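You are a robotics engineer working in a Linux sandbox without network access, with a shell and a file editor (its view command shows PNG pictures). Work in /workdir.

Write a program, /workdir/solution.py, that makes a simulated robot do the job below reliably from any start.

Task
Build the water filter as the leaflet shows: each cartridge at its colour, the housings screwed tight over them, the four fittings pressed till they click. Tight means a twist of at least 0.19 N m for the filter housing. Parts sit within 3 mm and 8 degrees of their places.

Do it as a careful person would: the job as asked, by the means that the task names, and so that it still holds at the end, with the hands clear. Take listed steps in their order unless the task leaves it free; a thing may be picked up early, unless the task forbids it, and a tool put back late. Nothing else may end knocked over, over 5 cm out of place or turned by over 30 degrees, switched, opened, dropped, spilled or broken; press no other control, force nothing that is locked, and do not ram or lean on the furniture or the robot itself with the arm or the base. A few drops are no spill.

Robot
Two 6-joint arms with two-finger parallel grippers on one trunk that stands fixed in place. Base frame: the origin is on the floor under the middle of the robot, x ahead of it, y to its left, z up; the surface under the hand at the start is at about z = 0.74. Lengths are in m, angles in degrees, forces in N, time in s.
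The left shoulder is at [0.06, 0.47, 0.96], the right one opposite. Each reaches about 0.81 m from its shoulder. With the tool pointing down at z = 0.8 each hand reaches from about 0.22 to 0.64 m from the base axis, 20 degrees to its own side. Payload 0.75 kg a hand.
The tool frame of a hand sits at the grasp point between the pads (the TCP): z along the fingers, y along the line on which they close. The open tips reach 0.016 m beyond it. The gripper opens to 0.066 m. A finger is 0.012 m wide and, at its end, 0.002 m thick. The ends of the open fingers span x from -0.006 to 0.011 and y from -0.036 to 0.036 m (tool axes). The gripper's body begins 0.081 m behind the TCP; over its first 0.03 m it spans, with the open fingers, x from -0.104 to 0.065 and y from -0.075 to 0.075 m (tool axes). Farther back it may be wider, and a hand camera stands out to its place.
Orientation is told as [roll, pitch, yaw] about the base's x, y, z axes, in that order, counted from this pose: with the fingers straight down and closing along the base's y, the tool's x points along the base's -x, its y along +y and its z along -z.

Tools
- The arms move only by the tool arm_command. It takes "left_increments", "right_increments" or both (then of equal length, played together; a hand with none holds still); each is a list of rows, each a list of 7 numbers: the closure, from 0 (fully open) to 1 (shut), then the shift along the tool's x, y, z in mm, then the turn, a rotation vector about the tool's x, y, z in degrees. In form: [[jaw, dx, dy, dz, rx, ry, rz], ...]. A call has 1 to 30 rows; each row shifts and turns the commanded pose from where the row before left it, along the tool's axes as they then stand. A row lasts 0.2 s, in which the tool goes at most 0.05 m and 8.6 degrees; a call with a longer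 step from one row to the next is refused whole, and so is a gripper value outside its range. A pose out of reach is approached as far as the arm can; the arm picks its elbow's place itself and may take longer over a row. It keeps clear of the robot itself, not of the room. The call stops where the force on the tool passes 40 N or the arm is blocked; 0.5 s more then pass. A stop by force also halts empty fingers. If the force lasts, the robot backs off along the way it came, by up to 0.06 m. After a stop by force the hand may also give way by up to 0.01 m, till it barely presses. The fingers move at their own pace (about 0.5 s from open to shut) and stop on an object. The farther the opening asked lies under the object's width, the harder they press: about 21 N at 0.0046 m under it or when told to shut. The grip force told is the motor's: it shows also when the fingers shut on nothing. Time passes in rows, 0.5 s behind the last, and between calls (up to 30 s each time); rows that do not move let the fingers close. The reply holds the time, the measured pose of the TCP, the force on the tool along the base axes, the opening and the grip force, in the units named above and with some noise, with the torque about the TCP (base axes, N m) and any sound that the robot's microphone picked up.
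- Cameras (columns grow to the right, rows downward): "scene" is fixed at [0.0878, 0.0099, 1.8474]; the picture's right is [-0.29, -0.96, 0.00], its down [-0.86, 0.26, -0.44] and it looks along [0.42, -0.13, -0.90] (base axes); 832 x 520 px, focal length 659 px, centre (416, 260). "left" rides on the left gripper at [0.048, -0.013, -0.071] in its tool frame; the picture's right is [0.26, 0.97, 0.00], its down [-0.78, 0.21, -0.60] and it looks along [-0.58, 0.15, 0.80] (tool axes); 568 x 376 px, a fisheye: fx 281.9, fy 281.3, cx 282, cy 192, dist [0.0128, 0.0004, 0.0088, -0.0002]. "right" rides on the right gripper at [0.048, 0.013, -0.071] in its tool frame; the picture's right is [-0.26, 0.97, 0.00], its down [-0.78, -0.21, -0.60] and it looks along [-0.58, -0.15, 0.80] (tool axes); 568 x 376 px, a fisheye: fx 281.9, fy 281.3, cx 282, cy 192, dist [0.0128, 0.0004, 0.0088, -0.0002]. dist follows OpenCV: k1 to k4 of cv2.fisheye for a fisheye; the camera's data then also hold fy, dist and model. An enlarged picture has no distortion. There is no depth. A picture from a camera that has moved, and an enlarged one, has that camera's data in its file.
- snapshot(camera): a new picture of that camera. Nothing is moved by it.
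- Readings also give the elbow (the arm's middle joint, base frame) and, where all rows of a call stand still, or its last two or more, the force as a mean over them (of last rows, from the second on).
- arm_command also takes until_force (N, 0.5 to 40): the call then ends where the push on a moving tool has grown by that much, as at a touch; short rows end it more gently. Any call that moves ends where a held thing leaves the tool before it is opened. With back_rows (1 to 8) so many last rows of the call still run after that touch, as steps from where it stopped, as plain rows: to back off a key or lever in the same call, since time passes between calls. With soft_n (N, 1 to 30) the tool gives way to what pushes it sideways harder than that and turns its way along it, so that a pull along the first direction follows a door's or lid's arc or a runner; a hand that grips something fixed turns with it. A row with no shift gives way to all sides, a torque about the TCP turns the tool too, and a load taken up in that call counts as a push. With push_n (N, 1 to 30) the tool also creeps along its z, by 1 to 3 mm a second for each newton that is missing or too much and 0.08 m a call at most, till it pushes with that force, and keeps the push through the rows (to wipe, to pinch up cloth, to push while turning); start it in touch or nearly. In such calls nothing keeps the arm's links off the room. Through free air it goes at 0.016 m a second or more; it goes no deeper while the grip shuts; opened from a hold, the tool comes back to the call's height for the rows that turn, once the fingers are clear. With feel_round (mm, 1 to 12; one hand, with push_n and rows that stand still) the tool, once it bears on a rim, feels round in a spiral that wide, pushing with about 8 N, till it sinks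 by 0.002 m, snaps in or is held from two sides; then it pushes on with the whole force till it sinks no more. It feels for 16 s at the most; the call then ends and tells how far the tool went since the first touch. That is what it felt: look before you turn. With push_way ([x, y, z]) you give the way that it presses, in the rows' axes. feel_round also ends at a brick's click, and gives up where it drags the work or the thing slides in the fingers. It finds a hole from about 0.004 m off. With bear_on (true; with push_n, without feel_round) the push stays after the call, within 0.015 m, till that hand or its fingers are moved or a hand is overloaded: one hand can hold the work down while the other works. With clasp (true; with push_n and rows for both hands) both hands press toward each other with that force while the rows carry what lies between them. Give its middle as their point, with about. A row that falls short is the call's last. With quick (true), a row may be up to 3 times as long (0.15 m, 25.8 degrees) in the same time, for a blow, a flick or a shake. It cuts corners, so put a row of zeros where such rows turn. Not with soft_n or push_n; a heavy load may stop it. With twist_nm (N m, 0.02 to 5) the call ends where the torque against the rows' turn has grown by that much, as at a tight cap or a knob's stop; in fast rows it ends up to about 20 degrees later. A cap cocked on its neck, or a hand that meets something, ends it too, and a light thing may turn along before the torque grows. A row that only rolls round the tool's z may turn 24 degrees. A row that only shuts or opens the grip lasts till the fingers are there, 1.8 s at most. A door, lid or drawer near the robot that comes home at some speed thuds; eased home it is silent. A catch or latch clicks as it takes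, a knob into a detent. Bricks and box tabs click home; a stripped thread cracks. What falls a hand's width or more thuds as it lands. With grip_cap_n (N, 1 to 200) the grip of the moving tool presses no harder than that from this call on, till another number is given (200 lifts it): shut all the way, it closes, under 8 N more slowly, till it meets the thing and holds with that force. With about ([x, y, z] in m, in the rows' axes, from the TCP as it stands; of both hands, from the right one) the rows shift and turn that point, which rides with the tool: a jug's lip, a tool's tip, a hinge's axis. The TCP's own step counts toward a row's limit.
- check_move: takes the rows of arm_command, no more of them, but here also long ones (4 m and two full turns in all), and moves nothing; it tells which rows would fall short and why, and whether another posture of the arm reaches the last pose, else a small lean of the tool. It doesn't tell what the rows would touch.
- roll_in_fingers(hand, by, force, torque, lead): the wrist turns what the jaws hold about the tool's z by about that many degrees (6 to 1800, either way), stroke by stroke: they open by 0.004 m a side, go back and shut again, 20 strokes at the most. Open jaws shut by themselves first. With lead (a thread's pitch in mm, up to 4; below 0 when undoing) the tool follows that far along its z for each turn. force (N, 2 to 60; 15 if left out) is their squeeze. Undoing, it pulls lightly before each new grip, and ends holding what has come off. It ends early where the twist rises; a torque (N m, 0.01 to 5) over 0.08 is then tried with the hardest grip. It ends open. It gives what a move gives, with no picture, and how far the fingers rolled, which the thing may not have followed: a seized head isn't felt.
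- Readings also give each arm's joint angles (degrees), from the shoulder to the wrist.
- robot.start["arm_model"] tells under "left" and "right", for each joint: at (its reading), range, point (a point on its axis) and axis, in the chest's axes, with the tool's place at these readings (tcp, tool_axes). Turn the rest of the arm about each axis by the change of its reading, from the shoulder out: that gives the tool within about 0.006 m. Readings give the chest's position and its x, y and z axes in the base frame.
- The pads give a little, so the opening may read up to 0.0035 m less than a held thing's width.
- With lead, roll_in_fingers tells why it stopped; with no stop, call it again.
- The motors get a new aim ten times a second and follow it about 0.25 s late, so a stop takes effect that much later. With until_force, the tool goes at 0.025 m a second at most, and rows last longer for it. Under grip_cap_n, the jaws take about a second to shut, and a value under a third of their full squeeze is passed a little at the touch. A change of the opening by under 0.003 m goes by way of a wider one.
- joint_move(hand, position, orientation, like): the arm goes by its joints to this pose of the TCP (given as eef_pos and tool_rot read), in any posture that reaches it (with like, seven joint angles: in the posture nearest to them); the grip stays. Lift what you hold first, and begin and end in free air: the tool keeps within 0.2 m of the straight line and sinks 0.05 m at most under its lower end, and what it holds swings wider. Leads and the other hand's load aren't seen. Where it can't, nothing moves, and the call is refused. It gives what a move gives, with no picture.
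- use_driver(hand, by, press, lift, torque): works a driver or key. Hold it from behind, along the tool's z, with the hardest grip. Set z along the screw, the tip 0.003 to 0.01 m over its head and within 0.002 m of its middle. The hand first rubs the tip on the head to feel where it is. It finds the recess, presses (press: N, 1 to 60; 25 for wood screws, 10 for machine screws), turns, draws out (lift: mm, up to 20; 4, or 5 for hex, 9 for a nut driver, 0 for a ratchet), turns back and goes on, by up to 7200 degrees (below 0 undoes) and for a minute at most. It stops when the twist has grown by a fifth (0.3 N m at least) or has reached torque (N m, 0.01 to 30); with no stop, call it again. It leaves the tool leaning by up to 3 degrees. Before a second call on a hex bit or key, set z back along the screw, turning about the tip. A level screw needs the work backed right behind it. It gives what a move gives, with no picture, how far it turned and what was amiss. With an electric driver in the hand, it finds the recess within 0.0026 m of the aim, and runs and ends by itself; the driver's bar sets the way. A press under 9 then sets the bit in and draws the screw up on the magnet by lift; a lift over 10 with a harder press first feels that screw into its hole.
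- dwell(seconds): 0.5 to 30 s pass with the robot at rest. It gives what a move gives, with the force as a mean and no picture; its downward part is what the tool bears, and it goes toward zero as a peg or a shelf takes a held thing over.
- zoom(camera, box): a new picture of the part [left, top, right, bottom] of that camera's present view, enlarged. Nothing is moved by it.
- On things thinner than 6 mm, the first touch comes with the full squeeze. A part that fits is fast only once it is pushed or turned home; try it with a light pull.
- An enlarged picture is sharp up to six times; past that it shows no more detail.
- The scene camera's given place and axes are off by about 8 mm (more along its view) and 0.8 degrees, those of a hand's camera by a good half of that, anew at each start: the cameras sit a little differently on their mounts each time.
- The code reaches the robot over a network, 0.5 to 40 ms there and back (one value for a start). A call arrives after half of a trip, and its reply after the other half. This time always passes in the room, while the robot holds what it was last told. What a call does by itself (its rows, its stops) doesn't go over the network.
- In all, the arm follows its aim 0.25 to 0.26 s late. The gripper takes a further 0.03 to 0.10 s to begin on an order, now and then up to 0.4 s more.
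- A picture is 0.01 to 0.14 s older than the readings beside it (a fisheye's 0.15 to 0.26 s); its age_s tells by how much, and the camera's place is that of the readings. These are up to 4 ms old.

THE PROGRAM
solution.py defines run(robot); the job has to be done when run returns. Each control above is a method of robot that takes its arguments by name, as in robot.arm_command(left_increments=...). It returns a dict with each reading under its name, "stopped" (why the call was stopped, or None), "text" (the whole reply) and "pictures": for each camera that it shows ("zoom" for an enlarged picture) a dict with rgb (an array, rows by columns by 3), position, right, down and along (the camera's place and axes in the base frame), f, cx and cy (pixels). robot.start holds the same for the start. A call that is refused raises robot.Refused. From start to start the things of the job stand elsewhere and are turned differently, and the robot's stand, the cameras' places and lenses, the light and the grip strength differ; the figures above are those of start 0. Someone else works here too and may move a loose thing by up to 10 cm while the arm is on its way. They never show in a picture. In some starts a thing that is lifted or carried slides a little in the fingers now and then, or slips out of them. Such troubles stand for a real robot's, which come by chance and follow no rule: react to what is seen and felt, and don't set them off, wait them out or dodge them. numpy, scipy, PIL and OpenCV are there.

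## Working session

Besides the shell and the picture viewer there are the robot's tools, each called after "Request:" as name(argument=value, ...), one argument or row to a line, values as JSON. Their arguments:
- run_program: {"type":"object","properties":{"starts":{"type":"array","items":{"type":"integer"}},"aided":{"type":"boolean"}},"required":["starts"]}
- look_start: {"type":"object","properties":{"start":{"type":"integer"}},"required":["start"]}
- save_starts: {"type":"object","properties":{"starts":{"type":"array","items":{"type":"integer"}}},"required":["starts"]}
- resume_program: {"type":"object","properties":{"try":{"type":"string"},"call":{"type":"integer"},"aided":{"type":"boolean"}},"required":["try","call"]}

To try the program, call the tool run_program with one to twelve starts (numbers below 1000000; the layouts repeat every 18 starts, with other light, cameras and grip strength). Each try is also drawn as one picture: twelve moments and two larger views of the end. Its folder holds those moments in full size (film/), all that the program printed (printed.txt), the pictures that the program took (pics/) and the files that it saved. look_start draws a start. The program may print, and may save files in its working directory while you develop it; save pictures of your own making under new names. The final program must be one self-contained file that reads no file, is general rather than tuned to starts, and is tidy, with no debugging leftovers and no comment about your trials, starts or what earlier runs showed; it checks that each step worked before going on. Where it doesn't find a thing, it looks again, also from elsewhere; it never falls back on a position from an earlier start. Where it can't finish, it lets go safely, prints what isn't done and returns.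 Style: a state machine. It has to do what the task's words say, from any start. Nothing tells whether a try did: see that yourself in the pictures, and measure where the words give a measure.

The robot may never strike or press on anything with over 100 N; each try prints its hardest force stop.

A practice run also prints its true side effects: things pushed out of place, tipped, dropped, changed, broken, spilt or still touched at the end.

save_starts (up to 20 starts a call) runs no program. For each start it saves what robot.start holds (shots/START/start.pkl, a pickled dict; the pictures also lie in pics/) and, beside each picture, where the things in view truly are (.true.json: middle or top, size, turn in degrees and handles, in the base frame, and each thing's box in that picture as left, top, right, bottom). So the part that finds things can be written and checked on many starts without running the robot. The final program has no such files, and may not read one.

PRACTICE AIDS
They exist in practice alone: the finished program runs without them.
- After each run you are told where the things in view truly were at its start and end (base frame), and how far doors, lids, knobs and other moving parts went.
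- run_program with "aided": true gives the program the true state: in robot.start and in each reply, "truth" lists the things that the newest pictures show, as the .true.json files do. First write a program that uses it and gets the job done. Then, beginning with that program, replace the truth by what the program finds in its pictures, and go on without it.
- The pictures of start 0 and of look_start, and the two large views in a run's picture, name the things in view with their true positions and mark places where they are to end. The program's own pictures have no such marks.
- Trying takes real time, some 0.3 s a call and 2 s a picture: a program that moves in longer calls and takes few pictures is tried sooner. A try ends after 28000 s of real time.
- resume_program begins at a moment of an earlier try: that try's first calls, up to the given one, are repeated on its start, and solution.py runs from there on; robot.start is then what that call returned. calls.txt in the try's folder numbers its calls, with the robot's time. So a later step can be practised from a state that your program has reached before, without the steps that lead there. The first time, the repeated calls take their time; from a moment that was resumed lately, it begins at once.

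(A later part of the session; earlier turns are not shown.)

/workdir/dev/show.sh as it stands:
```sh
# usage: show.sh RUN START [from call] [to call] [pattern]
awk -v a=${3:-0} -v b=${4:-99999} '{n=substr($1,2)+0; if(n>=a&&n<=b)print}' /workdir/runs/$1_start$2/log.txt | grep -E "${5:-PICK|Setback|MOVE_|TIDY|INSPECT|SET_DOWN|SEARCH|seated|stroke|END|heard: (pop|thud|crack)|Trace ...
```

```bash
cd /workdir; for s in 135 97; do echo "== $s"; W=60 sh dev/show.sh 026 $s 0 99999 'stroke| turn ' | awk '{printf "%s ", $0} /stroke/{printf "\n"}' | sed 's/\[\([0-9]*\) t[0-9]*\]/|\1/g; s/turn //g; s/yaw //g; s/False/f/g; s/True/T/g'; echo; done; cat src/h_plan.py
```

```text
== 135
|212 stroke right 38 105 
|219 0+105 f -175.9 |226 105+105 f -176.0 |233 210+105 f -176.0 |240 315+105 f -176.0 |246 420+105 f -176.3 |253 525+105 f -176.5 |260 630+105 f -176.7 |267 735+105 f -176.5 |276 840+105 f -176.5 |288 945+65 f -176.1 |294 1010+40 f -176.1 |305 1050+44 T 174.6 |309 1084+5 T 161.7 |339 stroke right 38 150 
|347 0+150 f 161.6 |356 150+150 f 161.7 |365 300+150 f 161.7 |374 450+150 f 161.7 |383 600+150 f 161.8 |392 750+150 f 161.8 |406 900+95 f 161.9 |414 995+55 f 161.9 |429 1050+65 T 147.3 |435 1100+10 T 141.8 |461 stroke right 30 145 
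|467 0+145 f 141.5 |473 145+145 f 141.8 |480 290+145 f 142.0 |487 435+145 f 142.6 |492 580+145 f 142.7 |499 725+145 f 143.0 |512 870+125 f 143.7 |516 995+20 f 143.7 |531 1015+64 T 143.9 |538 1079+10 T 136.5 
== 97
|201 stroke right 38 110 
|207 0+110 f -20.6 |213 110+110 f -20.6 |220 220+110 f -20.6 |226 330+110 f -20.2 |232 440+110 f -19.9 |239 550+110 f -19.7 |245 660+110 f -19.5 |251 770+110 f -18.6 |261 880+110 f -18.6 |273 990+65 f -17.7 |280 1055+26 T -18.4 |286 1080+10 f -28.4 |315 stroke right 38 130 
|323 0+130 f -29.5 |330 130+130 f -29.7 |338 260+130 f -30.2 |347 390+130 f -31.3 |353 520+0 f -31.4 |362 525+130 f -31.7 |371 655+130 f -31.9 |380 785+130 f -32.3 |394 915+80 f -33.9 |401 994+50 f -33.9 |415 1044+65 f -36.6 |421 1108+13 T -44.4 |427 1113+10 T -44.3 |454 stroke left 38 140 
|464 0+140 f -44.8 |472 140+140 f -44.9 |479 280+140 f -44.9 |487 420+140 f -44.9 |494 560+140 f -44.9 |502 700+140 f -44.9 |515 840+140 f -44.9 |526 980+65 f -44.7 |533 1045+52 T -45.7 |538 1096+5 T -46.3 |542 1101+5 T -46.9 


# ------------------------------------------------------------------------------------ grasps

PINCH = np.array([3.5, 0, 13]) * MM         # the point between the fingertips that takes a part
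HOVER = 0.045
GRAZE = 2.5 * MM                            # so much a grasp may be missed by where the fingertips meet the table
AZIMUTHS = np.arange(24) * 15 * DEG
LEANS = np.array([0, *(side * lean for lean in (12, 24, 34, 43, 51, 58, 65, 77, 90, 103, 115, 124, 133, 142) for side in (1, -1))]) * DEG


@dataclass
class Grip:
    """Where the fingers pinch a part, in millimetres; with no closing line, anyhow across its axis."""
    centre: tuple
    width: float
    cost: float = 0.0
    closing: tuple = None
    azimuths: tuple = tuple(AZIMUTHS)


@dataclass
class Seat:
    """Where a part goes on the base, and how far it travels into that place; in millimetres."""
    place: tuple
    height: float
    depth: float
    turn: float = 0.0

    @property
    def pose(self):
        return frame(rot_z(self.turn), np.array([*self.place, self.height]) * MM)


ALONG_NOZZLE = tuple((half + angle) * DEG for half in (0, 180) for angle in (-15, -7, 0, 7, 15))
PAST_NOZZLE = tuple((half + side * angle) * DEG for half in (0, 180) for side in (1, -1) for angle in (25, 31, 36, 41))
HOUSING_WIDTH = 54
CARTRIDGE_GRIPS = [Grip((0, 0, 72), 38.8), Grip((0, 0, 50), 38.8, 0.4)]
GRIPS = {SEDIMENT: CARTRIDGE_GRIPS, CARBON: CARTRIDGE_GRIPS, FINE: CARTRIDGE_GRIPS,
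         HOUSING: [Grip((0, 0, height), HOUSING_WIDTH, cost) for height, cost in ((88, 0.0), (62, 0.3), (36, 0.9))],
         STOPPER: [Grip((0, 0, 22.5), 16.4)],
         KNOB: [Grip((0, 0, 12), 26.3), Grip((0, 0, 9.5), 19, 1.0, (0, 0, 1))],
         ELBOW: [Grip((0, 0, 30), 18, 0.0, None, ALONG_NOZZLE), Grip((0, 0, 34.5), 18, 0.5, None, PAST_NOZZLE), Grip((0, 0, 20.5), 18, 0.8),
                 Grip((8, 0, 30), 34, 0.1, (1, 0, 0)), Grip((0, 0, 19.5), 38.9, 0.6, (0, 0, 1))],
         SPOUT: [Grip((0, 0, 23), 24.9), Grip((0, 0, 48), 9, 1.0), Grip((0, 0, 70), 9, 1.4),
                 Grip((7.6, 0, 98.2), 9, 1.6, (-1, 0, 1)), Grip((26, 0, 105.8), 9, 1.8, (0, 0, 1))]}
CARTRIDGE_SEATS = {kind: Seat(place, 9.7, 16) for kind, place in zip((SEDIMENT, CARBON, FINE), BOSSES)}
HOUSING_SEATS = [Seat(place, 7, 94) for place in BOSSES]
FITTING_SEATS = {STOPPER: Seat(VENT, -12.4, 12.4), KNOB: Seat(TAP, 1.5, 12.5),
                 ELBOW: Seat(INLET, -13, 13, np.pi), SPOUT: Seat(OUTLET, -12.4, 12.4, -np.pi / 2)}


def leaned(azimuth, lean):
    """Tool axes with the fingers leaning from straight down toward this azimuth."""
    return rot_z(azimuth) @ rot_y(-lean) @ TOOL_DOWN


def raised(pose, height):
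    return shift(UP * height) @ pose


def opening_for(width):
    return min(width + 0.014, OPEN)


def place_points(poses, points):
    return points @ np.swapaxes(poses[..., :3, :3], -1, -2) + poses[..., None, :3, 3]


class Grasps:
    """The ways to hold one kind of part, as tool poses in the part's frame.

    Grasps of one family hold the part alike: on a round part they differ only in azimuth.
    """

    def __init__(self, kind):
        rows = []
        for number, grip in enumerate(GRIPS[kind]):
            centres, radii, room = gripper_balls(grip.width * MM + 1 * MM)
            radii, pads = radii + (room - 2 * MM) * (room > 4.5 * MM), pad_points(grip.width * MM)
            if grip.closing is None:
                turns = [(k, leaned(azimuth, lean)) for k, lean in enumerate(LEANS) for azimuth in grip.azimuths]
            else:
                turns = [(side, turn_onto(np.eye(3)[1], way * np.array(grip.closing)) @ leaned(0, lean))
                         for side, way in enumerate((1, -1)) for lean in np.arange(45) * 8 * DEG]
            for k, axes in turns:
                pose = frame(axes, np.array(grip.centre) * MM - axes @ PINCH)
                if np.all(kind.shape.distance(apply(pose, centres)) > radii - 0.3 * MM):
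                    askew = max(-kind.shape.distance(apply(pose, pads)).min() / MM - 0.2, 0)        # a pad meets it off the pinch
                    rows.append((pose, grip.width * MM, number * len(LEANS) + k if kind.round else len(rows), grip.cost + askew))
        self.kind = kind
        self.poses, self.widths, self.families, self.costs = (np.array(column) for column in zip(*rows))
        self.ways_in = {}

    def way_in(self, up):
        """Which grasps the open fingers reach from above, when this direction of the part is up."""
        key = tuple(np.round(up, 2))
        if key not in self.ways_in:
            free = (self.poses[:, :3, 2] @ up < -0.33) & (np.abs(self.poses[:, :3, 1] @ up) < 0.4)
            for width in np.unique(self.widths):
                centres, radii, _ = gripper_balls(opening_for(width))
                for lift in (0, 0.012, 0.026, HOVER):
                    some = free & (self.widths == width)
                    points = place_points(self.poses[some], centres) + up * lift
                    free[some] = np.all(self.kind.shape.distance(points) > radii + 1.5 * MM, 1)
            self.ways_in[key] = free
        return self.ways_in[key]

    def by_family(self, costs):
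        least = np.full((*costs.shape[:-1], self.families.max() + 1), np.inf)
        np.minimum.at(least.T, self.families, costs.T)
        return least


# ---------------------------------------------------------------------------------- planning

@dataclass
class Stop:
    """A place to put a part."""
    support: Thing          # what the part is put on or in; None for the table or the board's top
    local: np.ndarray       # the part's pose there, in the frame of that support
    depth: float            # how far it travels into its place
    slant: np.ndarray = None        # how it may be out of line on its way in, in its own frame

    @property
    def pose(self):
        pose = self.local if self.support is None else self.support.pose @ self.local
        return pose if self.slant is None else pose @ self.slant


@dataclass
class Leg:
    """One pick and place."""
    cost: float
    arm: Arm
    thing: Thing
    grasp: np.ndarray       # the tool's pose in the part's frame
    width: float
    stop: Stop
    origin: Stop            # where the part was taken from
    failures: int = 0


@dataclass
class Stroke:
    """An arc through which one hand can turn a housing."""
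    arm: Arm
    place: tuple
    lean: float
    first: float            # azimuths in the frame of the base; the hand turns from first down to last
    last: float
    at: float               # where it is now


class Planner:
    def __init__(self, world):
        self.world = world
        self.grasps = {kind: Grasps(kind) for kind in GRIPS}
        self.barred = []        # arms and tool poses at which a pick failed
        self.uneven = []        # places where a part met something before it was down

    # -- clearance

    def clearance(self, centres, radii, obstacles):
        """For each set of balls, the least gap to the table and to the obstacles, up to 3 cm."""
        gaps = np.minimum(centres[..., 2] - TABLE - radii, 0.03)
        radii = np.broadcast_to(radii, gaps.shape)
        low = centres - (radii + 0.03)[..., None]
        high = centres + (radii + 0.03)[..., None]
        for shape, pose in obstacles:
            points = apply(pose, shape.points)
            near = low[..., 2] < points[:, 2].max(initial=0)
            near[near] = np.all((low[near] < points.max(0, initial=-9)) & (high[near] > points.min(0, initial=9)), -1)
            gaps[near] = np.minimum(gaps[near], shape.distance(apply(inverse(pose), centres[near])) - radii[near])
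        return gaps.min(-1)

    def obstacles(self, *left_out):
        world = self.world
        things = [(thing.shape, thing.pose) for thing in world.known(*left_out)]
        return things + [(TRUNK, np.eye(4)), (world.clothes if world.board.known else UNSEEN, np.eye(4))]

    @staticmethod
    def assembled(base_pose, kind):
        """The base at this pose as it is built when such a part's turn comes, as obstacles."""
        seats = [(HOUSING, seat) for seat in HOUSING_SEATS] + list(FITTING_SEATS.items())
        count = 3 + list(FITTING_SEATS).index(kind) if kind in FITTING_SEATS else 3 * (kind is HOUSING)
        return [(BASE.shape, base_pose)] + [(earlier.shape, base_pose @ seat.pose) for earlier, seat in seats[:count]]

    def strain(self, arm, tools, lifts):
        """The cost of the arm's postures at these tool poses and straight above them."""
        costs = np.zeros(len(tools))
        for lift in lifts:
            live = np.isfinite(costs)
            angles = joint_angles(arm.shoulder, raised(tools[live], lift)) - arm.errors[:6]
            margin = joint_margin(angles)
            cost = np.maximum(1 - margin / (14 * DEG), 0) ** 2 + 0.1 * np.abs(angles[:, 3]) + 0.04 * np.abs(angles[:, 5])
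            cost += 2 * np.maximum((STRAIGHT - angles[:, 2]) / (STRAIGHT - JOINT_LOW[2]), 0) ** 2
            costs[live] = np.maximum(costs[live], np.where(margin > 0, cost, np.inf))
        return costs

    def tool_costs(self, arm, tools, width, obstacles, lift, lenient=False):
        """The cost of taking or leaving a part at each tool pose; infinite where it can't be done."""
        costs = self.strain(arm, tools, (lift, 0.0)) + 0.5 * (0.9 + tools[:, 2, 2]).clip(0)
        centres, radii, room = gripper_balls(opening_for(width))
        radii = radii + room - lenient * np.maximum(room / 2, 2 * MM)
        some = np.nonzero(np.isfinite(costs))[0]
        for chunk in np.array_split(some, len(some) // 4000 + 1):
            points = place_points(tools[chunk], centres)
            clear = self.clearance(points, radii, obstacles) > 0
            spare = self.clearance(points[clear, 12:], radii[12:], obstacles)
            costs[chunk[clear]] += 1.2 * np.maximum(1 - spare / 0.012, 0) ** 2
            costs[chunk[~clear]] = np.inf
        return costs

    def grasp_costs(self, arm, kind, poses, obstacles, lift, lenient):
        """The cost of each grasp on a part at each of the poses."""
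        grasps = self.grasps[kind]
        costs = np.full((len(poses), len(grasps.poses)), np.inf)
        open_ways = np.array([grasps.way_in(pose[2, :3]) for pose in poses])
        for width in np.unique(grasps.widths):
            at, which = np.nonzero(open_ways & (grasps.widths == width))
            costs[at, which] = self.tool_costs(arm, poses[at] @ grasps.poses[which], width, obstacles, lift, lenient)
        return costs + grasps.costs + 6 * (poses[:, 2, :3] @ grasps.poses[:, :3, 1].T) ** 2

    # -- pick and place

    def free_spots(self, thing, obstacles):
        """A few level places with room to put the thing down: near each arm, and between them."""
        world = self.world
        x, y = np.meshgrid(np.arange(-0.29, 0.3, 0.02), np.arange(-0.15, 0.27, 0.02))
        spots = apply(world.board.pose, np.column_stack([x.ravel(), y.ravel(), 0 * x.ravel()]))
        rings = np.vstack([circle(UP, 12)[0] * share for share in (0.2, 0.6, 1)])
        levels = world.level(spots[:, None] + rings * (thing.radius + 0.008))
        spots[:, 2] = levels[:, 0] + 0.01
        room = np.min([shape.distance(apply(inverse(pose), spots)) for shape, pose in obstacles if shape is not BOARD.shape], 0)
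        good = (np.ptp(levels, axis=1) == 0) & (room > thing.radius + 0.015)
        for place in self.uneven:
            good &= norm((spots - place)[:, :2]) > 0.05
        spots, room = spots[good], np.minimum(room[good] - thing.radius, 0.06) + 0.5 * np.minimum(spots[good, 0] - 0.32, 0)
        reaches = [norm((spots - arm.shoulder)[:, :2]) for arm in world.arms]
        chosen = [Fitter.distinct(spots[np.argsort(weight * np.maximum(reach - 0.42, 0) - room)], np.eye(3), 0.07, count)
                  for reach, weight, count in ((np.maximum(*reaches), 1.0, 3), (np.minimum(*reaches), 0.3, 8))]
        return Fitter.distinct(np.vstack(chosen), np.eye(3), 0.03, 10) - UP * 0.01

    def level_stops(self, thing, obstacles):
        """Places for laying or standing the thing on the board or the table."""
        kind, spots, stops = thing.kind, self.free_spots(thing, obstacles), []
        for rest, odds in kind.rests:
            upright = rest[2, 2] > 0.99
            if odds > -0.1 and (upright or not kind.round or thing.pose[2, 2] < 0.7):
                for spot in spots:
                    for yaw in [0.0] if upright else AZIMUTHS[::2]:
                        pose = frame(rot_z(yaw) @ rest, spot) @ shift(-thing.pivot)
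                        stops.append(Stop(None, raised(pose, spot[2] - apply(pose, thing.shape.points)[:, 2].min()), 0.0))
        return self.with_room(thing, stops, obstacles)

    def hole_stops(self, thing, obstacles):
        """Places for standing the thing in a hole of the board's blocks."""
        if thing.kind not in (STOPPER, ELBOW, SPOUT):
            return []
        depth = FITTING_SEATS[thing.kind].depth * MM
        stops = [Stop(self.world.board, frame(rot_z(yaw), hole - UP * depth), depth)
                 for hole in np.array(HOLDERS) * MM for yaw in ([0.0] if thing.kind.round else AZIMUTHS[::2])]
        return self.with_room(thing, stops, obstacles)

    def with_room(self, thing, stops, obstacles):
        others = [entry for entry in obstacles if entry[0] is not BOARD.shape]
        points = place_points(np.array([stop.pose for stop in stops]).reshape(-1, 4, 4), thing.shape.points)
        gaps = self.clearance(np.maximum(points, (-9, -9, TABLE + 0.01)), 0.0, others)
        return [stop for stop, gap in zip(stops, gaps) if gap > 0.008]

    def costs_at(self, kind, poses, obstacles, lift=HOVER, lenient=False):
        """The cost of each grasp for each arm, on a part at each of the poses."""
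        return np.array([self.grasp_costs(arm, kind, np.array(poses), obstacles, lift, lenient) for arm in self.world.arms])

    def stop_costs(self, kind, stops, obstacles, lenient):
        costs = self.costs_at(kind, [stop.pose for stop in stops], obstacles)
        if lenient:
            costs = np.minimum(costs, self.costs_at(kind, [raised(stop.pose, GRAZE) for stop in stops], obstacles, 0.025, True) + 3)
        return costs

    def seat_costs(self, kind, seat, obstacles):
        return self.costs_at(kind, [self.world.base.pose @ seat.pose], obstacles, seat.depth * MM + 0.025)

    def start_costs(self, thing, obstacles):
        """The cost of each grasp on the part where it is; those like ones that failed there cost more."""
        grasps = self.grasps[thing.kind]
        costs = self.stop_costs(thing.kind, [Stop(None, thing.pose, 0.0)], obstacles, True)[:, 0]
        for arm, tool in self.barred:
            if norm(tool[:3, 3] - thing.middle) < thing.radius + 0.02:
                alike = np.sum(grasps.poses[:, :3, :3] * (thing.pose[:3, :3].T @ tool[:3, :3]), (1, 2)) > 2.85
                costs[self.world.arms.index(arm), alike] += 1.5
        return costs

    def costs_onward(self, kind, stops, at_stops, at_seat):
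        """The least cost of bringing a part from each of the stops to its seat, by way of others if need be."""
        grasps = self.grasps[kind]
        between, last = grasps.by_family(at_stops), grasps.by_family(at_seat)
        fees = np.array([2.0 + (stop.support is None) * ((stop.local[2, 2] < 0.99) * kind.round + 2 * (kind is STOPPER)) for stop in stops])
        onward = last
        for _ in range(3):
            costs = (between + onward).min((0, 2)) + fees
            onward = np.minimum(last, (between + costs[:, None]).min(1, keepdims=True))
        return costs

    def cheapest_leg(self, thing, starts, stops, at_stops, onward):
        """The leg to one of the stops that costs least, with what is to follow from there; or None."""
        grasps = self.grasps[thing.kind]
        totals = grasps.by_family(starts)[:, None] + grasps.by_family(at_stops) + np.array(onward)[:, None]
        if not np.isfinite(totals.min()):
            return None
        arm, number, family = np.unravel_index(totals.argmin(), totals.shape)
        pick, put = (np.where(grasps.families == family, costs, np.inf).argmin() for costs in (starts[arm], at_stops[arm, number]))
        stop = stops[number]
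        stop.local = stop.local @ grasps.poses[put] @ inverse(grasps.poses[pick])
        return Leg(totals.min(), self.world.arms[arm], thing, grasps.poses[pick], grasps.widths[pick], stop, Stop(None, thing.pose, 0.0))

    def next_leg(self, thing, seat):
        """The first leg of the cheapest way to bring the thing to its seat, or None."""
        obstacles, goal = self.obstacles(thing), Stop(self.world.base, seat.pose, seat.depth * MM)
        starts, at_seat = self.start_costs(thing, obstacles), self.seat_costs(thing.kind, seat, obstacles)
        legs = [self.cheapest_leg(thing, starts, [goal], at_seat, [0.0])]
        if starts.min() < np.inf and at_seat.min() < np.inf and (legs[0] is None or legs[0].cost > 2.5):
            stops = self.level_stops(thing, obstacles) + self.hole_stops(thing, obstacles)
            if stops:
                at_stops = self.stop_costs(thing.kind, stops, obstacles, starts.min() > 3)
                legs.append(self.cheapest_leg(thing, starts, stops, at_stops, self.costs_onward(thing.kind, stops, at_stops, at_seat)))
        return min(filter(None, legs), key=lambda leg: leg.cost, default=None)

    def in_its_turn(self, thing):
        """The obstacles that there will be when this part's turn comes."""
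        return self.obstacles(thing) + self.assembled(self.world.base.pose, thing.kind)[1:] * (thing.kind in FITTING_SEATS)

    def is_crowded(self, thing, move):
        """Whether a loose part will be hard to take once the board has moved and the housings stand."""
        with self.world.supposing(move):
            if self.world.base.distance(thing.points).min() > 0.12 and thing.points[:, 0].min() > 0.3:
                return False
            later = self.start_costs(thing, self.in_its_turn(thing)).min()
        return later > 2.5 and later >= self.start_costs(thing, self.obstacles(thing)).min() + 1

    def leg_aside(self, thing, seat, keep_out, move):
        """A leg that puts the thing clear of these shapes, where it is well placed once the board has moved."""
        world, kind = self.world, thing.kind
        starts = self.start_costs(thing, self.obstacles(thing))
        with world.supposing(move):
            later = self.in_its_turn(thing)
            stops = self.level_stops(thing, later + [(shape, shift(move)) for shape in keep_out]) + self.hole_stops(thing, later)
            if move.any():
                stops = [stop for stop in stops if world.level(stop.pose[None, :3, 3])[0] > TABLE]
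            if not stops:
                return None
            at_seat = self.seat_costs(kind, seat, self.assembled(world.base.pose, kind)[:None if kind in FITTING_SEATS else 1])
            onward = self.costs_onward(kind, stops, self.stop_costs(kind, stops, later, True), np.minimum(at_seat, 30))
        if move.any():      # beside a hand there is room for a low part in the long block, and no more
            onward[[stop.support is not None and (stop.local[0, 3] > 0 or kind is SPOUT) for stop in stops]] = np.inf
        stops = [stop if stop.support else Stop(None, shift(-move) @ stop.local, 0.0) for stop in stops]
        return self.cheapest_leg(thing, starts, stops, self.stop_costs(kind, stops, self.obstacles(thing), True), onward)

    def fit_stop(self, leg, stops, fees=(0.0,)):
        """The best of the stops for the part as it now sits in the hand, or None."""
        thing = leg.thing
        spins = [(0.3 * (k > 0), frame(rot_z(k * 7.5 * DEG))) for k in range(48 if thing.kind.round else 1)]
        slants = [(0.4 * abs(angle), frame(rot(thing.local[1, :3] * angle * DEG))) for angle in (0, 2.5, -2.5, 5, -5)]
        options = [(fee + turning + leaning, Stop(stop.support, stop.local @ spin, stop.depth, slant))
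                   for stop, fee in zip(stops, fees) for turning, spin in spins
                   for leaning, slant in (slants if stop.depth and thing.kind in FITTING_SEATS else slants[:1])]
        costs, stops = zip(*options)
        tools = raised(np.array([stop.pose for stop in stops]) @ inverse(thing.local), GRAZE)
        costs += self.tool_costs(leg.arm, tools, leg.width, self.obstacles(thing), max(stop.depth for stop in stops) + 0.015, True)
        return stops[costs.argmin()] if np.isfinite(costs.min()) else None

    def other_stop(self, leg, seat, holes):
        """The best place for a held part that can't go where it was meant to, or None."""
        thing, kind, obstacles = leg.thing, leg.thing.kind, self.obstacles(leg.thing)
        stops = self.level_stops(thing, obstacles) + (self.hole_stops(thing, obstacles) if holes else [])
        onward = []
        if stops:
            onward = self.costs_onward(kind, stops, self.stop_costs(kind, stops, obstacles, True), self.seat_costs(kind, seat, obstacles))
        return self.fit_stop(leg, stops + [leg.origin], np.append(np.minimum(onward, 20), 20))

    # -- screwing

    @staticmethod
    def screw_grasp(place, lean, azimuth):
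        """The tool's pose on a housing, in the frame of the base."""
        axes = leaned(azimuth, lean)
        return frame(axes, np.array([*place, 93]) * MM - axes @ (PINCH * (lean != 0, 1, 1)))

    def best_stroke(self, base_pose, place, obstacles):
        """The widest arc, leaning the hand no more than pays."""
        centres, radii, room = gripper_balls(OPEN)
        step, best, merit = 5 * DEG, None, 0.0
        azimuths = np.arange(-72, 73) * step
        for lean in np.array([0, 14, 22, 30, 38, 46, 54, 62]) * DEG:
            tools = base_pose @ np.array([self.screw_grasp(place, lean, azimuth) for azimuth in azimuths[:72]])
            clear = self.clearance(place_points(tools, centres), radii + room, obstacles) > 0
            for arm in self.world.arms:
                angles = joint_angles(arm.shoulder, tools) - arm.errors[:6]
                good = clear & (joint_margin(angles) > 3 * DEG) & np.isfinite(self.strain(arm, tools, (0.035,)))
                length = 0
                for k in range(len(azimuths)):
                    smooth = np.abs(angles[k % 72] - angles[(k - 1) % 72]).max() < 3 * step
                    length = (length + 1 if smooth else 1) if good[k % 72] else 0
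                    if (length - 1) * step * (1 - 0.25 * lean) > merit:
                        best = Stroke(arm, place, lean, azimuths[k], azimuths[k - length + 1], azimuths[k])
                        merit = (length - 1) * step * (1 - 0.25 * lean)
        return best

    # -- ways through the air

    def arm_clearance(self, arm, postures, obstacles):
        """The tool's places, and the least gap round the forearm, the hand and what it holds."""
        centres, radii, _ = gripper_balls(arm.gap)
        if arm.held is not None:
            centres = np.vstack([centres, apply(arm.held.local, arm.held.shape.points[::2])])
        links = [chain(arm.shoulder, angles) for angles in postures]
        tools = np.array([tool for tool, _, _ in links])
        forearms = np.array([np.linspace(places[2], places[3], 6) for _, _, places in links])
        radii = np.concatenate([[0.045] * 6, radii, np.zeros(len(centres) - len(radii))])
        return tools[:, :3, 3], self.clearance(np.concatenate([forearms, place_points(tools, centres)], 1), radii, obstacles)

    def waypoints(self, arm, angles):
        """Postures above and behind this one."""
        tool = chain(arm.shoulder, angles)[0]
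        back = -rot_z(angles[0])[:, 0]
        steps = [UP * rise + back * inward for rise, inward in ((0.04, 0), (0.09, 0), (0.16, 0), (0.04, 0.04), (0.09, 0.07), (0.17, 0.14))]
        steps += [-tool[:3, 2] * length for length in (0.04, 0.08)]
        postures = [joint_angles(arm.shoulder, shift(step) @ tool) for step in steps]
        postures.append(np.array([angles[0], -12 * DEG, 82 * DEG, 0, 85 * DEG, angles[5] / 2]))
        return [posture for posture in postures if joint_margin(posture) > 0]

    def route(self, arm, goal):
        """Postures that lead to the goal clear of everything, or None."""
        others = [(other.shape(), np.eye(4)) for other in self.world.arms if other is not arm]
        obstacles = self.obstacles(arm.held) + others
        nodes = np.array([arm.angles, goal, *self.waypoints(arm, arm.angles), *self.waypoints(arm, goal)])
        ends, end_gaps = self.arm_clearance(arm, nodes[:2], obstacles)
        for margin, ramp in ((0.028, 0.3), (0.012, 0.1), (0.005, 0.0), (0.0, -0.1)):
            lengths = norm((nodes[:, None] - nodes) * (2, 2, 1.5, 1, 1, 0.7)) + 0.25
            checked = set()
            while True:
                total, before = dijkstra(lengths, indices=0, return_predecessors=True)
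                if not np.isfinite(total[1]):
                    break
                path = [1]
                while path[0] != 0:
                    path.insert(0, before[path[0]])
                for a, b in zip(path, path[1:]):
                    if (a, b) not in checked:
                        postures = np.linspace(nodes[a], nodes[b], int(lengths[a, b] / 0.06) + 2)
                        places, gaps = self.arm_clearance(arm, postures, obstacles)
                        needed = (end_gaps + ramp * norm(places[:, None] - ends)).min(1).clip(max=margin) - 2 * MM
                        if np.any(gaps < needed):
                            lengths[a, b] = np.inf
                            break
                        checked.add((a, b))
                else:
                    return list(nodes[path[1:]])
        return None

    def viewpoint(self, arm, target, distance, earlier=()):
        """A posture from which the hand camera sees the target, unlike the earlier ones; or None."""
        lens = arm.camera.local
        sight = unit(lens[:3, 2] - 0.35 * lens[:3, 1])      # past the fingertips
        axes = [leaned(azimuth, lean * DEG) for azimuth in AZIMUTHS[::2] for lean in (-35, -18, 0, 18, 35, 50, 65)]
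        tools = np.array([frame(turn, target - turn @ (lens[:3, 3] + sight * distance * far)) for turn in axes for far in (1, 1.3, 1.7)])
        postures = joint_angles(arm.shoulder, tools)
        eyes = place_points(tools, lens[None, :3, 3])[:, 0]
        rays = unit(target - eyes)
        costs = 0.25 * norm(postures - arm.angles) + 2 * norm(eyes - target) / distance + 2.5 * rays[:, 2]
        for posture in earlier:
            costs += 3 * np.exp(-norm(postures - posture) ** 2 / 0.8)
        for thing in self.world.known(arm.held):
            if thing.distance(target[None])[0] > 2 * MM:
                back = inverse(thing.pose)
                costs += 3 * thing.shape.hides(apply(back, target), apply(back, eyes), 0.005)
        good = np.nonzero((joint_margin(postures) > 4 * DEG) & (rays[:, 2] < -0.35))[0]
        obstacles = self.obstacles(arm.held)
        for k in good[np.argsort(costs[good])]:
            if self.arm_clearance(arm, postures[k:k + 1], obstacles)[1][0] > 0.028 and tools[k, 2, 3] > TABLE + 0.14:
                return postures[k]
        return None
```

```bash
cd /workdir; W=170 sh dev/show.sh 026 135 294 310 '.' ; echo; W=170 sh dev/show.sh 026 135 414 436 'swing|turn|grip|!!'; echo;  W=170 sh dev/show.sh 026 135 516 539 'swing|turn|grip|!!'; echo;  W=170 sh dev/show.sh 026 97 273 287 'swing|turn|grip|!!'
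```

```text
[294 t512] grip 0.066 gap 0.0662 0.0 F [-9.1, -9.0, 0.0]
[294 t512] turn 1010+40 False yaw -176.1
[295 t518] swing at -95 twist 0.05 F [-12.1 -6.2 -0.1] err [-0.6 2.2 -4.4]
[296 t518] see#106 filter base True sup 0.83 n 182 st 2.3 [ 1.4 -0.9 -0.4] [ 0. -0.1 0.3]
[297 t520] line z 0.884 err [-0.5 2.7 -4.6] [0. 0.4 0.2] F [-12.2, -5.8, 0.3]
[298 t521] line z 0.884 err [ 0.3 0.2 -0.2] [-0.2 -0.2 0.1] F [12.8, 5.7, -0.5]
[299 t523] grip 0 gap 0.0547 32.9 F [15.2, 9.1, -0.1]
[300 t524] swing at -108 twist 0.08 F [12.8 5.9 -0.2] err [ 0.7 -0.4 -0.6]
[301 t525] swing at -121 twist 0.19 F [ 9.6 4.8 -0.2] err [ 0.6 -0.3 -0.8]
[302 t526] swing at -126 twist 0.14 F [ 9. 3.1 -0.5] err [ 0.6 -0.4 -1. ]
[303 t528] swing at -139 twist 0.57 F [8.8 1.4 0.6] err [ 2.4 -3.3 -1.4]
[304 t529] grip 0.066 gap 0.066 0.1 F [2.6, 1.7, -0.2]
[305 t529] see#107 filter base False sup 0.21 n 272 st 3.4 [-0.1 -2.7 -0.5] [-0.2 0. -0.3]
[305 t529] see#108 filter base True sup 0.83 n 237 st 3.7 [ 7.6 9.4 -0.6] [-0.1 0.1 -9.6]
[305 t529] took filter base [ 7.6 9.3 -0.5 -0. 0.1 -9.6]
[305 t529] turn 1050+44 True yaw 174.6
[306 t532] grip 0 gap 0.0547 32.9 F [2.7, 1.4, 1.5]
[307 t533] swing at -144 twist 0.69 F [ 9.7 2.3 -1.2] err [ 2.7 -3.5 -1.4]
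[308 t534] grip 0.066 gap 0.0661 0.0 F [8.8, 6.9, -1.2]
[309 t534] see#109 filter base False sup 0.16 n 321 st 2.9 [-0.7 -2.1 -0.2] [-0.2 0.1 -0.2]
[309 t534] see#110 filter base True sup 0.78 n 232 st 4.9 [12.9 10.7 -0.3] [ -0.2 0.1 -12.9]
[309 t534] see#111 filter base True sup 0.75 n 236 st 2.4 [11.7 11.8 -0.6] [ -1.1 -0.1 -13. ]
[309 t534] took filter base [ 12.8 10.7 -0.2 -0.2 0.1 -12.9]
[309 t534] turn 1084+5 True yaw 161.7
[310 t535] grip 0.066 gap 0.0661 0.2 F [7.9, 4.4, -1.2]

[414 t722] grip 0.066 gap 0.0662 0.0 F [-8.5, -11.6, -0.2]
[414 t722] turn 995+55 False yaw 161.9
[416 t730] swing at -45 twist -0.01 F [-12. -6.8 0. ] err [-0.8 0.9 -1.8]
[420 t734] grip 0 gap 0.0545 32.8 F [11.8, 6.7, -0.6]
[421 t736] swing at -58 twist -0.08 F [9. 4.1 2. ] err [0.2 0.4 4.6]
[422 t737] swing at -71 twist -0.02 F [8.4 3.1 1.6] err [0.1 0. 4.4]
[423 t738] swing at -84 twist -0.03 F [7.7 3.7 0.9] err [-0.2 -0.2 4.4]
[424 t739] swing at -97 twist 0.27 F [6.1 1.4 0.9] err [-1.4 1. 4. ]
[425 t740] swing at -102 twist 0.34 F [5.2 2.6 0.9] err [-2.7 1.5 4.2]
[426 t741] swing at -107 twist 0.33 F [4.8 2.4 1.2] err [-3.4 2.1 4.2]
[427 t742] swing at -110 twist 0.52 F [ 0.9 -0.4 9.3] err [-1.4 3.2 4.1]
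[428 t744] grip 0.066 gap 0.066 0.1 F [-1.7, -0.5, -0.5]
[429 t744] turn 1050+65 True yaw 147.3
[431 t748] grip 0 gap 0.0544 32.9 F [-3.9, -3.4, 3.0]
[432 t749] swing at -115 twist 0.30 F [-5.8 -7.9 1.1] err [-0.6 0.1 -1.1]
[433 t750] swing at -120 twist 0.57 F [-6.7 -7.3 1.2] err [-1.6 1.6 -1.4]
[434 t752] grip 0.066 gap 0.0659 0.2 F [-1.7, -1.5, -0.9]
[435 t752] turn 1100+10 True yaw 141.8
[436 t754] grip 0.066 gap 0.0659 0.0 F [-1.9, -0.9, -0.2]

[516 t908] grip 0.066 gap 0.0661 0.0 F [-4.4, -7.1, 0.1]
[516 t908] turn 995+20 False yaw 143.7
[517 t914] swing at -20 twist -0.00 F [-8.8 -7. -0.4] err [-1.7 -0.2 -2. ]
[521 t919] grip 0 gap 0.0548 32.6 F [3.2, 3.3, -0.8]
[522 t920] swing at -33 twist 0.15 F [9.6 9.4 0.3] err [-0.1 -0.1 2.4]
[523 t921] swing at -46 twist 0.11 F [ 9.6 8.3 -0.1] err [ 0.2 -0.1 2.3]
[524 t922] swing at -59 twist 0.20 F [8.3 7.3 0.7] err [-0.5 -0.2 2. ]
[525 t923] swing at -64 twist 0.17 F [8.4 7.3 0.2] err [-1.2 -0.3 1.9]
[526 t924] swing at -69 twist 0.31 F [7.9 7.7 0.4] err [-1.1 -0.3 2. ]
[527 t925] swing at -74 twist 0.20 F [6.4 4.9 2. ] err [-1. -0.1 1.9]
[528 t926] swing at -79 twist 0.27 F [5.5 4. 0.1] err [-1. -0.2 1.9]
[529 t927] swing at -84 twist 0.39 F [ 6.3 5.4 -0.2] err [-1.7 -0.3 1.6]
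[530 t928] grip 0.066 gap 0.066 0.0 F [-0.3, -0.7, -0.2]
[531 t928] turn 1015+64 True yaw 143.9
[534 t932] grip 0 gap 0.0549 33.2 F [-5.6, -7.4, 0.7]
[535 t933] swing at -89 twist 0.31 F [ 4.7 6.6 -1.7] err [-4.8 1.4 -2.2]
[536 t934] swing at -94 twist 0.50 F [ 3.4 7.9 -1.2] err [-8.2 3.7 -1.9]
[537 t935] grip 0.066 gap 0.066 0.2 F [5.2, 6.7, -1.6]
[538 t935] turn 1079+10 True yaw 136.5
[539 t936] grip 0.066 gap 0.066 0.1 F [4.5, 6.8, -1.3]

[273 t512] turn 990+65 False yaw -17.7
[276 t516] grip 0 gap 0.0542 33.1 F [2.5, 2.7, -0.4]
[277 t517] swing at -328 twist -0.05 F [-6.1 -7.6 -0.1] err [-0.1 0.7 0.6]
[278 t518] swing at -341 twist 0.43 F [-11.2 -11.8 1.4] err [-0.4 -0.7 0.2]
[279 t520] grip 0.066 gap 0.0661 0.0 F [2.2, 1.8, 1.4]
[280 t520] turn 1055+26 True yaw -18.4
[282 t524] grip 0 gap 0.0544 33.0 F [8.3, 6.1, 0.2]
[283 t524] swing at -346 twist 0.26 F [-10.8 -12. -0.1] err [-0.9 -0. -0.3]
[284 t525] swing at -351 twist 0.24 F [-12. -12.3 -0.5] err [-0.2 -0.1 -0.8]
[285 t527] grip 0.066 gap 0.0662 0.1 F [1.7, 1.7, 0.3]
[286 t527] turn 1080+10 False yaw -28.4
[287 t529] grip 0.066 gap 0.0662 0.1 F [1.7, 1.2, -0.1]
```

```bash
cd /workdir; cat src/f_arm.py
```

```text
# -------------------------------------------------------------------------------------- arms

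SHOULDERS = {"left": np.array([0.06, 0.47, 0.96]), "right": np.array([0.06, -0.47, 0.96])}
UPPER_ARM, UPPER_ARM_BEND = np.hypot(0.05955, 0.3), np.arctan2(0.05955, 0.3)
FOREARM, HAND = 0.3, 0.2
STRETCH = 0.6025        # from shoulder to wrist; beyond this the arm follows poorly
WRIST_TO_TOOL = np.array([[0, 0, 1.0], [0, 1, 0], [-1, 0, 0]])
TOOL_DOWN = np.diag([-1.0, 1, -1])
JOINT_LOW = np.array([-100, -60, 31, -125, 14, -165]) * DEG
JOINT_HIGH = np.array([100, 69, 160, 125, 120, 165]) * DEG
STRAIGHT = 42 * DEG     # below this the elbow is nearly straight, and the arm needs short rows
FRICTION = np.array([[0.13, 0.42, 0.42, 0.16, 0.17, 0.18], [0, 0.78, 0, 0, 0, 0]]) * DEG       # at rest, and per unit of load
SAG = np.array([0, -1.37, -0.6, -4, -1, 0]) * DEG
STIFFNESS = np.array([165.0, 230, 280, 60, 170, 11])          # N m per radian
OPEN = 0.066


def chain(shoulder, angles):
    """The tool pose at these joint angles, and each joint's axis and a point on it."""
    waist = rot_z(angles[0])
    elbow = shoulder + waist @ rot_y(angles[1] + UPPER_ARM_BEND) @ (UP * UPPER_ARM)
    forearm = waist @ rot_y(angles[1] + angles[2] - np.pi / 2)
    wrist = elbow + forearm[:, 0] * FOREARM
    hand = forearm @ rot_x(angles[3]) @ rot_y(angles[4])
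    tool = hand @ rot_x(angles[5]) @ WRIST_TO_TOOL
    axes = np.array([UP, waist[:, 1], waist[:, 1], forearm[:, 0], hand[:, 1], hand[:, 0]])
    return frame(tool, wrist + tool[:, 2] * HAND), axes, np.array([shoulder, shoulder, elbow, wrist, wrist, wrist])


def joint_angles(shoulder, poses, stretch=STRETCH):
    """Joint angles for tool poses, with the elbow up, the wrist bent forward and no farther out than this."""
    tool = poses[..., :3, :3]
    x, y, z = np.moveaxis(poses[..., :3, 3] - tool[..., 2] * HAND - shoulder, -1, 0)
    waist, out = np.arctan2(y, x), np.hypot(x, y)
    span = np.hypot(out, z)
    out, z, span = (length * np.minimum(stretch / span, 1) for length in (out, z, span))
    rise = np.arctan2(z, out) + np.arccos(np.clip((UPPER_ARM ** 2 + span ** 2 - FOREARM ** 2) / (2 * UPPER_ARM * span), -1, 1))
    pitch = np.arctan2(UPPER_ARM * np.sin(rise) - z, out - UPPER_ARM * np.cos(rise))
    ahead = np.stack([np.cos(waist) * np.cos(pitch), np.sin(waist) * np.cos(pitch), -np.sin(pitch)], -1)
    left = np.stack([-np.sin(waist), np.cos(waist), 0 * waist], -1)
    wrist = np.stack([ahead, left, np.cross(ahead, left)], -2) @ tool @ WRIST_TO_TOOL.T
    lift = np.pi / 2 - rise - UPPER_ARM_BEND
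    return np.stack([waist, lift, pitch + np.pi / 2 - lift, np.arctan2(wrist[..., 1, 0], -wrist[..., 2, 0]),
                     np.arccos(np.clip(wrist[..., 0, 0], -1, 1)), np.arctan2(wrist[..., 0, 1], wrist[..., 0, 2])], -1)


def joint_margin(angles):
    return np.minimum(angles - JOINT_LOW, JOINT_HIGH - angles).min(-1)


def play(angles):
    """The least and the greatest lead of the motors' aim at which the joints stay at these angles."""
    tool, axes, places = chain(np.zeros(3), angles)
    masses = np.array([places[2], places[3], apply(tool, (0, 0, -0.1))])
    shares = np.array([[1, 0.6, 1]] * 2 + [[0, 0.6, 1]] + [[0, 0, 1]] * 3)
    loads = np.sum(shares * np.sum(np.cross(UP, masses - places[:, None]) * axes[:, None], -1), 1)
    return SAG * loads + np.outer((-1, 1), FRICTION[0] + FRICTION[1] * np.abs(loads))


def drive(aims, rest=0, **options):
    """Leads each arm's motors through its aims, all together.  False: they were stopped or fell short."""
    stations = {arm: arm.stations(way) for arm, way in aims.items()}
    count = max(map(len, stations.values())) - 1 + rest
    stations = {arm: way + way[-1:] * (count + 1 - len(way)) for arm, way in stations.items()}
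    for first in range(0, count, 30):
        pieces = {arm: way[first:first + 31] for arm, way in stations.items()}
        rows = {arm.side + "_increments": arm.rows(piece) for arm, piece in pieces.items()}
        reply = next(iter(aims)).robot.arm_command(**rows, **options)
        arrived = not reply["stopped"] and "out of reach" not in reply["text"]
        for arm, piece in pieces.items():
            arm.take(reply)
            arm.aim, arm.aim_known = (piece[-1], arm.aim_known) if arrived else (arm.readings, False)
        if not arrived:
            return False
    return True


class Arm:
    """One arm: its calibration, and motion that makes up for the friction in its joints."""

    CALIBRATION = np.diag([*(np.array([0.8, 0.6, 0.5, 2, 1.5, 2]) * DEG), *[2.5 * MM] * 3])
    SLACK = spread(0.5 * MM, tilt=0.15 * DEG)

    def __init__(self, robot, belief, side):
        self.robot, self.belief, self.side = robot, belief, side
        self.errors = np.zeros(15)      # joint offsets, shift of the shoulder, unexplained twist
        self.slots = belief.enrol(self, 15)
        self.slack_slots = slice(self.slots.start + 9, self.slots.stop)
        belief.fade(slice(self.slots.start, self.slack_slots.start), 0.0, self.CALIBRATION)
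        belief.fade(self.slack_slots, 0.0, self.SLACK)
        self.trim = np.zeros((2, 6))    # what the joints' play differs from the usual near this posture
        self.jaw, self.held, self.readings = 0.0, None, None
        self.calibrated = self.clicked = False
        self.take(robot.start)
        self.aim = self.readings                # what the motors were last told
        self.aim_known = False
        self.lens = robot.start["pictures"][side]
        self.mount = inverse(self.read_pose(robot.start)) @ camera_pose(self.lens)
        doubt = twist_map(np.zeros(3), np.zeros(3), self.mount[:3, :3]) @ spread(2.7 * MM, 4.5 * MM, 0.3 * DEG)
        self.camera = Camera(belief, self.mount, doubt, self)

    # -- where the tool is

    def read_pose(self, reply):
        turn = Rotation.from_euler("xyz", reply[self.side + "_tool_rot"], degrees=True).as_matrix()
        return frame(turn @ TOOL_DOWN, reply[self.side + "_eef_pos"])

    def take(self, reply):
        self.reply, self.gap = reply, reply[self.side + "_finger_gap"]
        for line in reply["text"].splitlines():
            for sound in re.findall("snap|click|pop", line) if line.startswith("heard") else []:
                self.clicked = sound != "pop"
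        self.note(self.read_pose(reply))

    def note(self, read_pose):
        readings = joint_angles(SHOULDERS[self.side], read_pose, np.inf)
        if self.readings is not None:
            share = np.exp(-norm(wrap(readings - self.readings)) / 0.8)
            self.errors[9:] *= share
            self.trim *= share
            self.belief.fade(self.slack_slots, share, self.SLACK * np.sqrt(1 - share ** 2))
        self.readings = readings

    @property
    def shoulder(self):
        return SHOULDERS[self.side] + self.errors[6:9]

    @property
    def angles(self):
        return self.readings + self.errors[:6]

    @property
    def pose(self):
        return self.tool_at(self.angles)

    def tool_at(self, angles):
        pose = chain(self.shoulder, angles)[0]
        return moved(pose, self.errors[9:], pose[:3, 3])

    def solve(self, pose):
        return joint_angles(self.shoulder, moved(pose, -self.errors[9:], pose[:3, 3]))

    def joint_twists(self, point):
        _, axes, places = chain(self.shoulder, self.angles)
        return np.vstack([np.cross(axes, point - places).T, axes.T])

    def jacobian(self, point):
        jacobian = np.zeros((6, Belief.SIZE))
        slack = twist_map(self.pose[:3, 3], point, np.eye(3))
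        jacobian[:, self.slots] = np.hstack([self.joint_twists(point), np.eye(6, 3), slack])
        return jacobian

    def correct(self, step):
        self.errors += step

    @property
    def force(self):
        return np.array(self.reply[self.side + "_contact_force"])

    @property
    def twist(self):
        """The torque that resists a turn about the tool's z."""
        return -self.pose[:3, 2] @ self.reply[self.side + "_wrist_torque"]

    # -- motion

    def reset_aim(self):
        """Rows only shift the motors' aim; this sets it outright."""
        aim = self.readings + play(self.readings).mean(0)
        pose = chain(SHOULDERS[self.side], aim)[0]
        turn = Rotation.from_matrix(pose[:3, :3] @ TOOL_DOWN).as_euler("xyz", degrees=True)
        try:
            self.take(self.robot.joint_move(hand=self.side, position=pose[:3, 3].tolist(), orientation=turn.tolist(),
                                            like=list(self.reply[self.side + "_joint angles"])))
        except self.robot.Refused:
            return
        self.aim_known = not self.reply["stopped"]
        self.aim = aim if self.aim_known else self.readings

    def stations(self, aims):
        """The motors' aim now and after each row, on a way through these joint readings."""
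        stations = [self.aim]
        for goal in aims:
            change = np.abs(goal - stations[-1])
            if change[:5].any():
                samples = [chain(self.shoulder, angles)[0] for angles in np.linspace(stations[-1], goal, 7)]
                strides = [np.max(np.divide(gap_between(a, b), (0.044, 8 * DEG))) for a, b in zip(samples, samples[1:])]
                pace = (4 if min(goal[2], stations[-1][2]) < STRAIGHT else 11) * DEG
                count = int(max(6 * max(strides), change.max() / (11 * DEG), change[1:3].max() / pace)) + 1
            else:
                count = int(change[5] / (23 * DEG)) + 1
            stations += list(np.linspace(stations[-1], goal, count + 1)[1:])
        return stations

    def rows(self, stations):
        poses = [chain(SHOULDERS[self.side], angles)[0] for angles in stations]
        steps = [inverse(a) @ b for a, b in zip(poses, poses[1:])]
        return [[self.jaw, *np.round([*step[:3, 3] / MM, *rotvec(step[:3, :3]) / DEG], 6).tolist()] for step in steps]

    def command(self, aims, rest=0, **options):
        return drive({self: aims}, rest, **options)

    def lead_for(self, force, point):
        """How far the aim must lead the joints for the tool to exert this force at this point."""
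        return self.joint_twists(point)[:3].T @ force / STIFFNESS

    def aims(self, path, careful=False):
        """The aims that take the joints through these true angles; careful first takes up their play."""
        here, aims = self.readings, []
        low, high = np.sort(play(here) + self.trim, 0)
        side = np.clip((self.aim - here - low) / np.maximum(high - low, 1e-6), 0, 1)
        for goal in np.array(path) - self.errors[:6]:
            side = np.where(np.abs(goal - here) > 0.05 * DEG, goal > here, side)
            low, high = np.sort(play(goal) + self.trim, 0)
            lead = low + side * (high - low)
            if careful and not aims and np.abs(here + lead - self.aim).max() > 0.4 * DEG:
                aims.append(here + lead)
            aims.append(goal + lead)
            here = goal
        return aims

    def follow(self, path, rest=0, careful=False, **options):
        return self.command(self.aims(path, careful), rest, **options)

    def straight(self, goal, count):
        start = self.pose
        return [self.solve(blend(start, goal, (k + 1) / count)) for k in range(count)]

    def line(self, goal, step=0.02, rest=0, free=True, **options):
        """Moves straight to the pose, about this far in each row; in free air, it learns from the miss."""
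        angles, end = self.angles, self.solve(goal)
        distance, angle = gap_between(self.pose, goal)
        arrived = self.follow(self.straight(goal, int(max(distance / step, angle / (6 * DEG))) + 1), rest, True, **options)
        if arrived and free:
            ways = np.where(np.abs(end - angles) > 0.05 * DEG, np.sign(end - angles), 0)
            short = np.clip(end - self.angles, -0.4 * DEG, 0.4 * DEG) * np.abs(ways)
            self.trim += short * np.where([ways < 0, ways > 0], 0.75, 0.35)
        return arrived

    def settle(self, goal, tolerance, point=(0, 0, 0), tries=3):
        """Corrects the pose until this point of the tool is within the tolerance."""
        for _ in range(tries):
            if norm(apply(self.pose, point) - apply(goal, point)) < tolerance or not self.line(goal, rest=1):
                break

    def roll(self, angle, **options):
        return self.command([self.aim + np.eye(6)[5] * angle], **options)

    def grip(self, opening, **options):
        self.jaw = float(np.clip(1 - opening / OPEN, 0, 1))
        self.command([], rest=1, **options)

    def push(self, force, point, rows=3, rest=0):
        """Leans on what the tool touches, with this force at this point and no torque."""
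        lead, band = self.lead_for(force, point), play(self.readings)
        way = self.lead_for(unit(force) * 25, point)
        goal = self.readings + lead + np.clip(band.mean(0) + way, *band)
        return self.command(np.linspace(self.aim, goal, rows + 1)[1:], rest)

    # -- seeing

    def shape(self):
        """The arm's links and hand, roughly, as they hide things from the scene camera."""
        tool, _, places = chain(self.shoulder, self.angles)
        shape = Shape().hull(np.vstack([apply(tool, gripper_balls(self.gap)[0]) + 0.02 * way for way in (*np.eye(3), *-np.eye(3))]) / MM)
        for a, b in zip(places[1:4] / MM, np.array([*places[2:4], apply(tool, (0, 0, -0.1))]) / MM):
            shape.lathe([(-40, 55), (norm(b - a) + 20, 55)], a, b - a)
        return shape

    def look(self, points, least=0.2):
        """An enlarged picture from the hand camera that takes in these points."""
        time.sleep(0.3)         # a picture is older than the readings beside it, so the arm must have come to rest
        local = apply(inverse(self.camera.pose), points)
        flat = np.clip(local[:, :2] / np.maximum(local[:, 2:], 0.01), (-1.3, -0.75), (1.3, 0.75))
        (u, v), half = (flat.min(0) + flat.max(0)) / 2, max(np.ptp(flat, axis=0).max() / 2, least)
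        ends = np.array([(u - half, v), (u + half, v)])
        ends *= (self.lens["f"] * np.arctan(norm(ends)) / np.maximum(norm(ends), 1e-9))[:, None]
        height, width = self.lens["rgb"].shape[:2]
        left, right = np.clip(ends[:, 0] + self.lens["cx"], 0, width).tolist()
        middle = float(np.clip(ends[:, 1].mean() + self.lens["cy"], 12, height - 12))
        picture = self.robot.zoom(camera=self.side, box=[left, middle - 10, right, middle + 10])["pictures"]["zoom"]
        self.note(camera_pose(picture) @ inverse(self.mount))
        return View(picture, self.camera)
```

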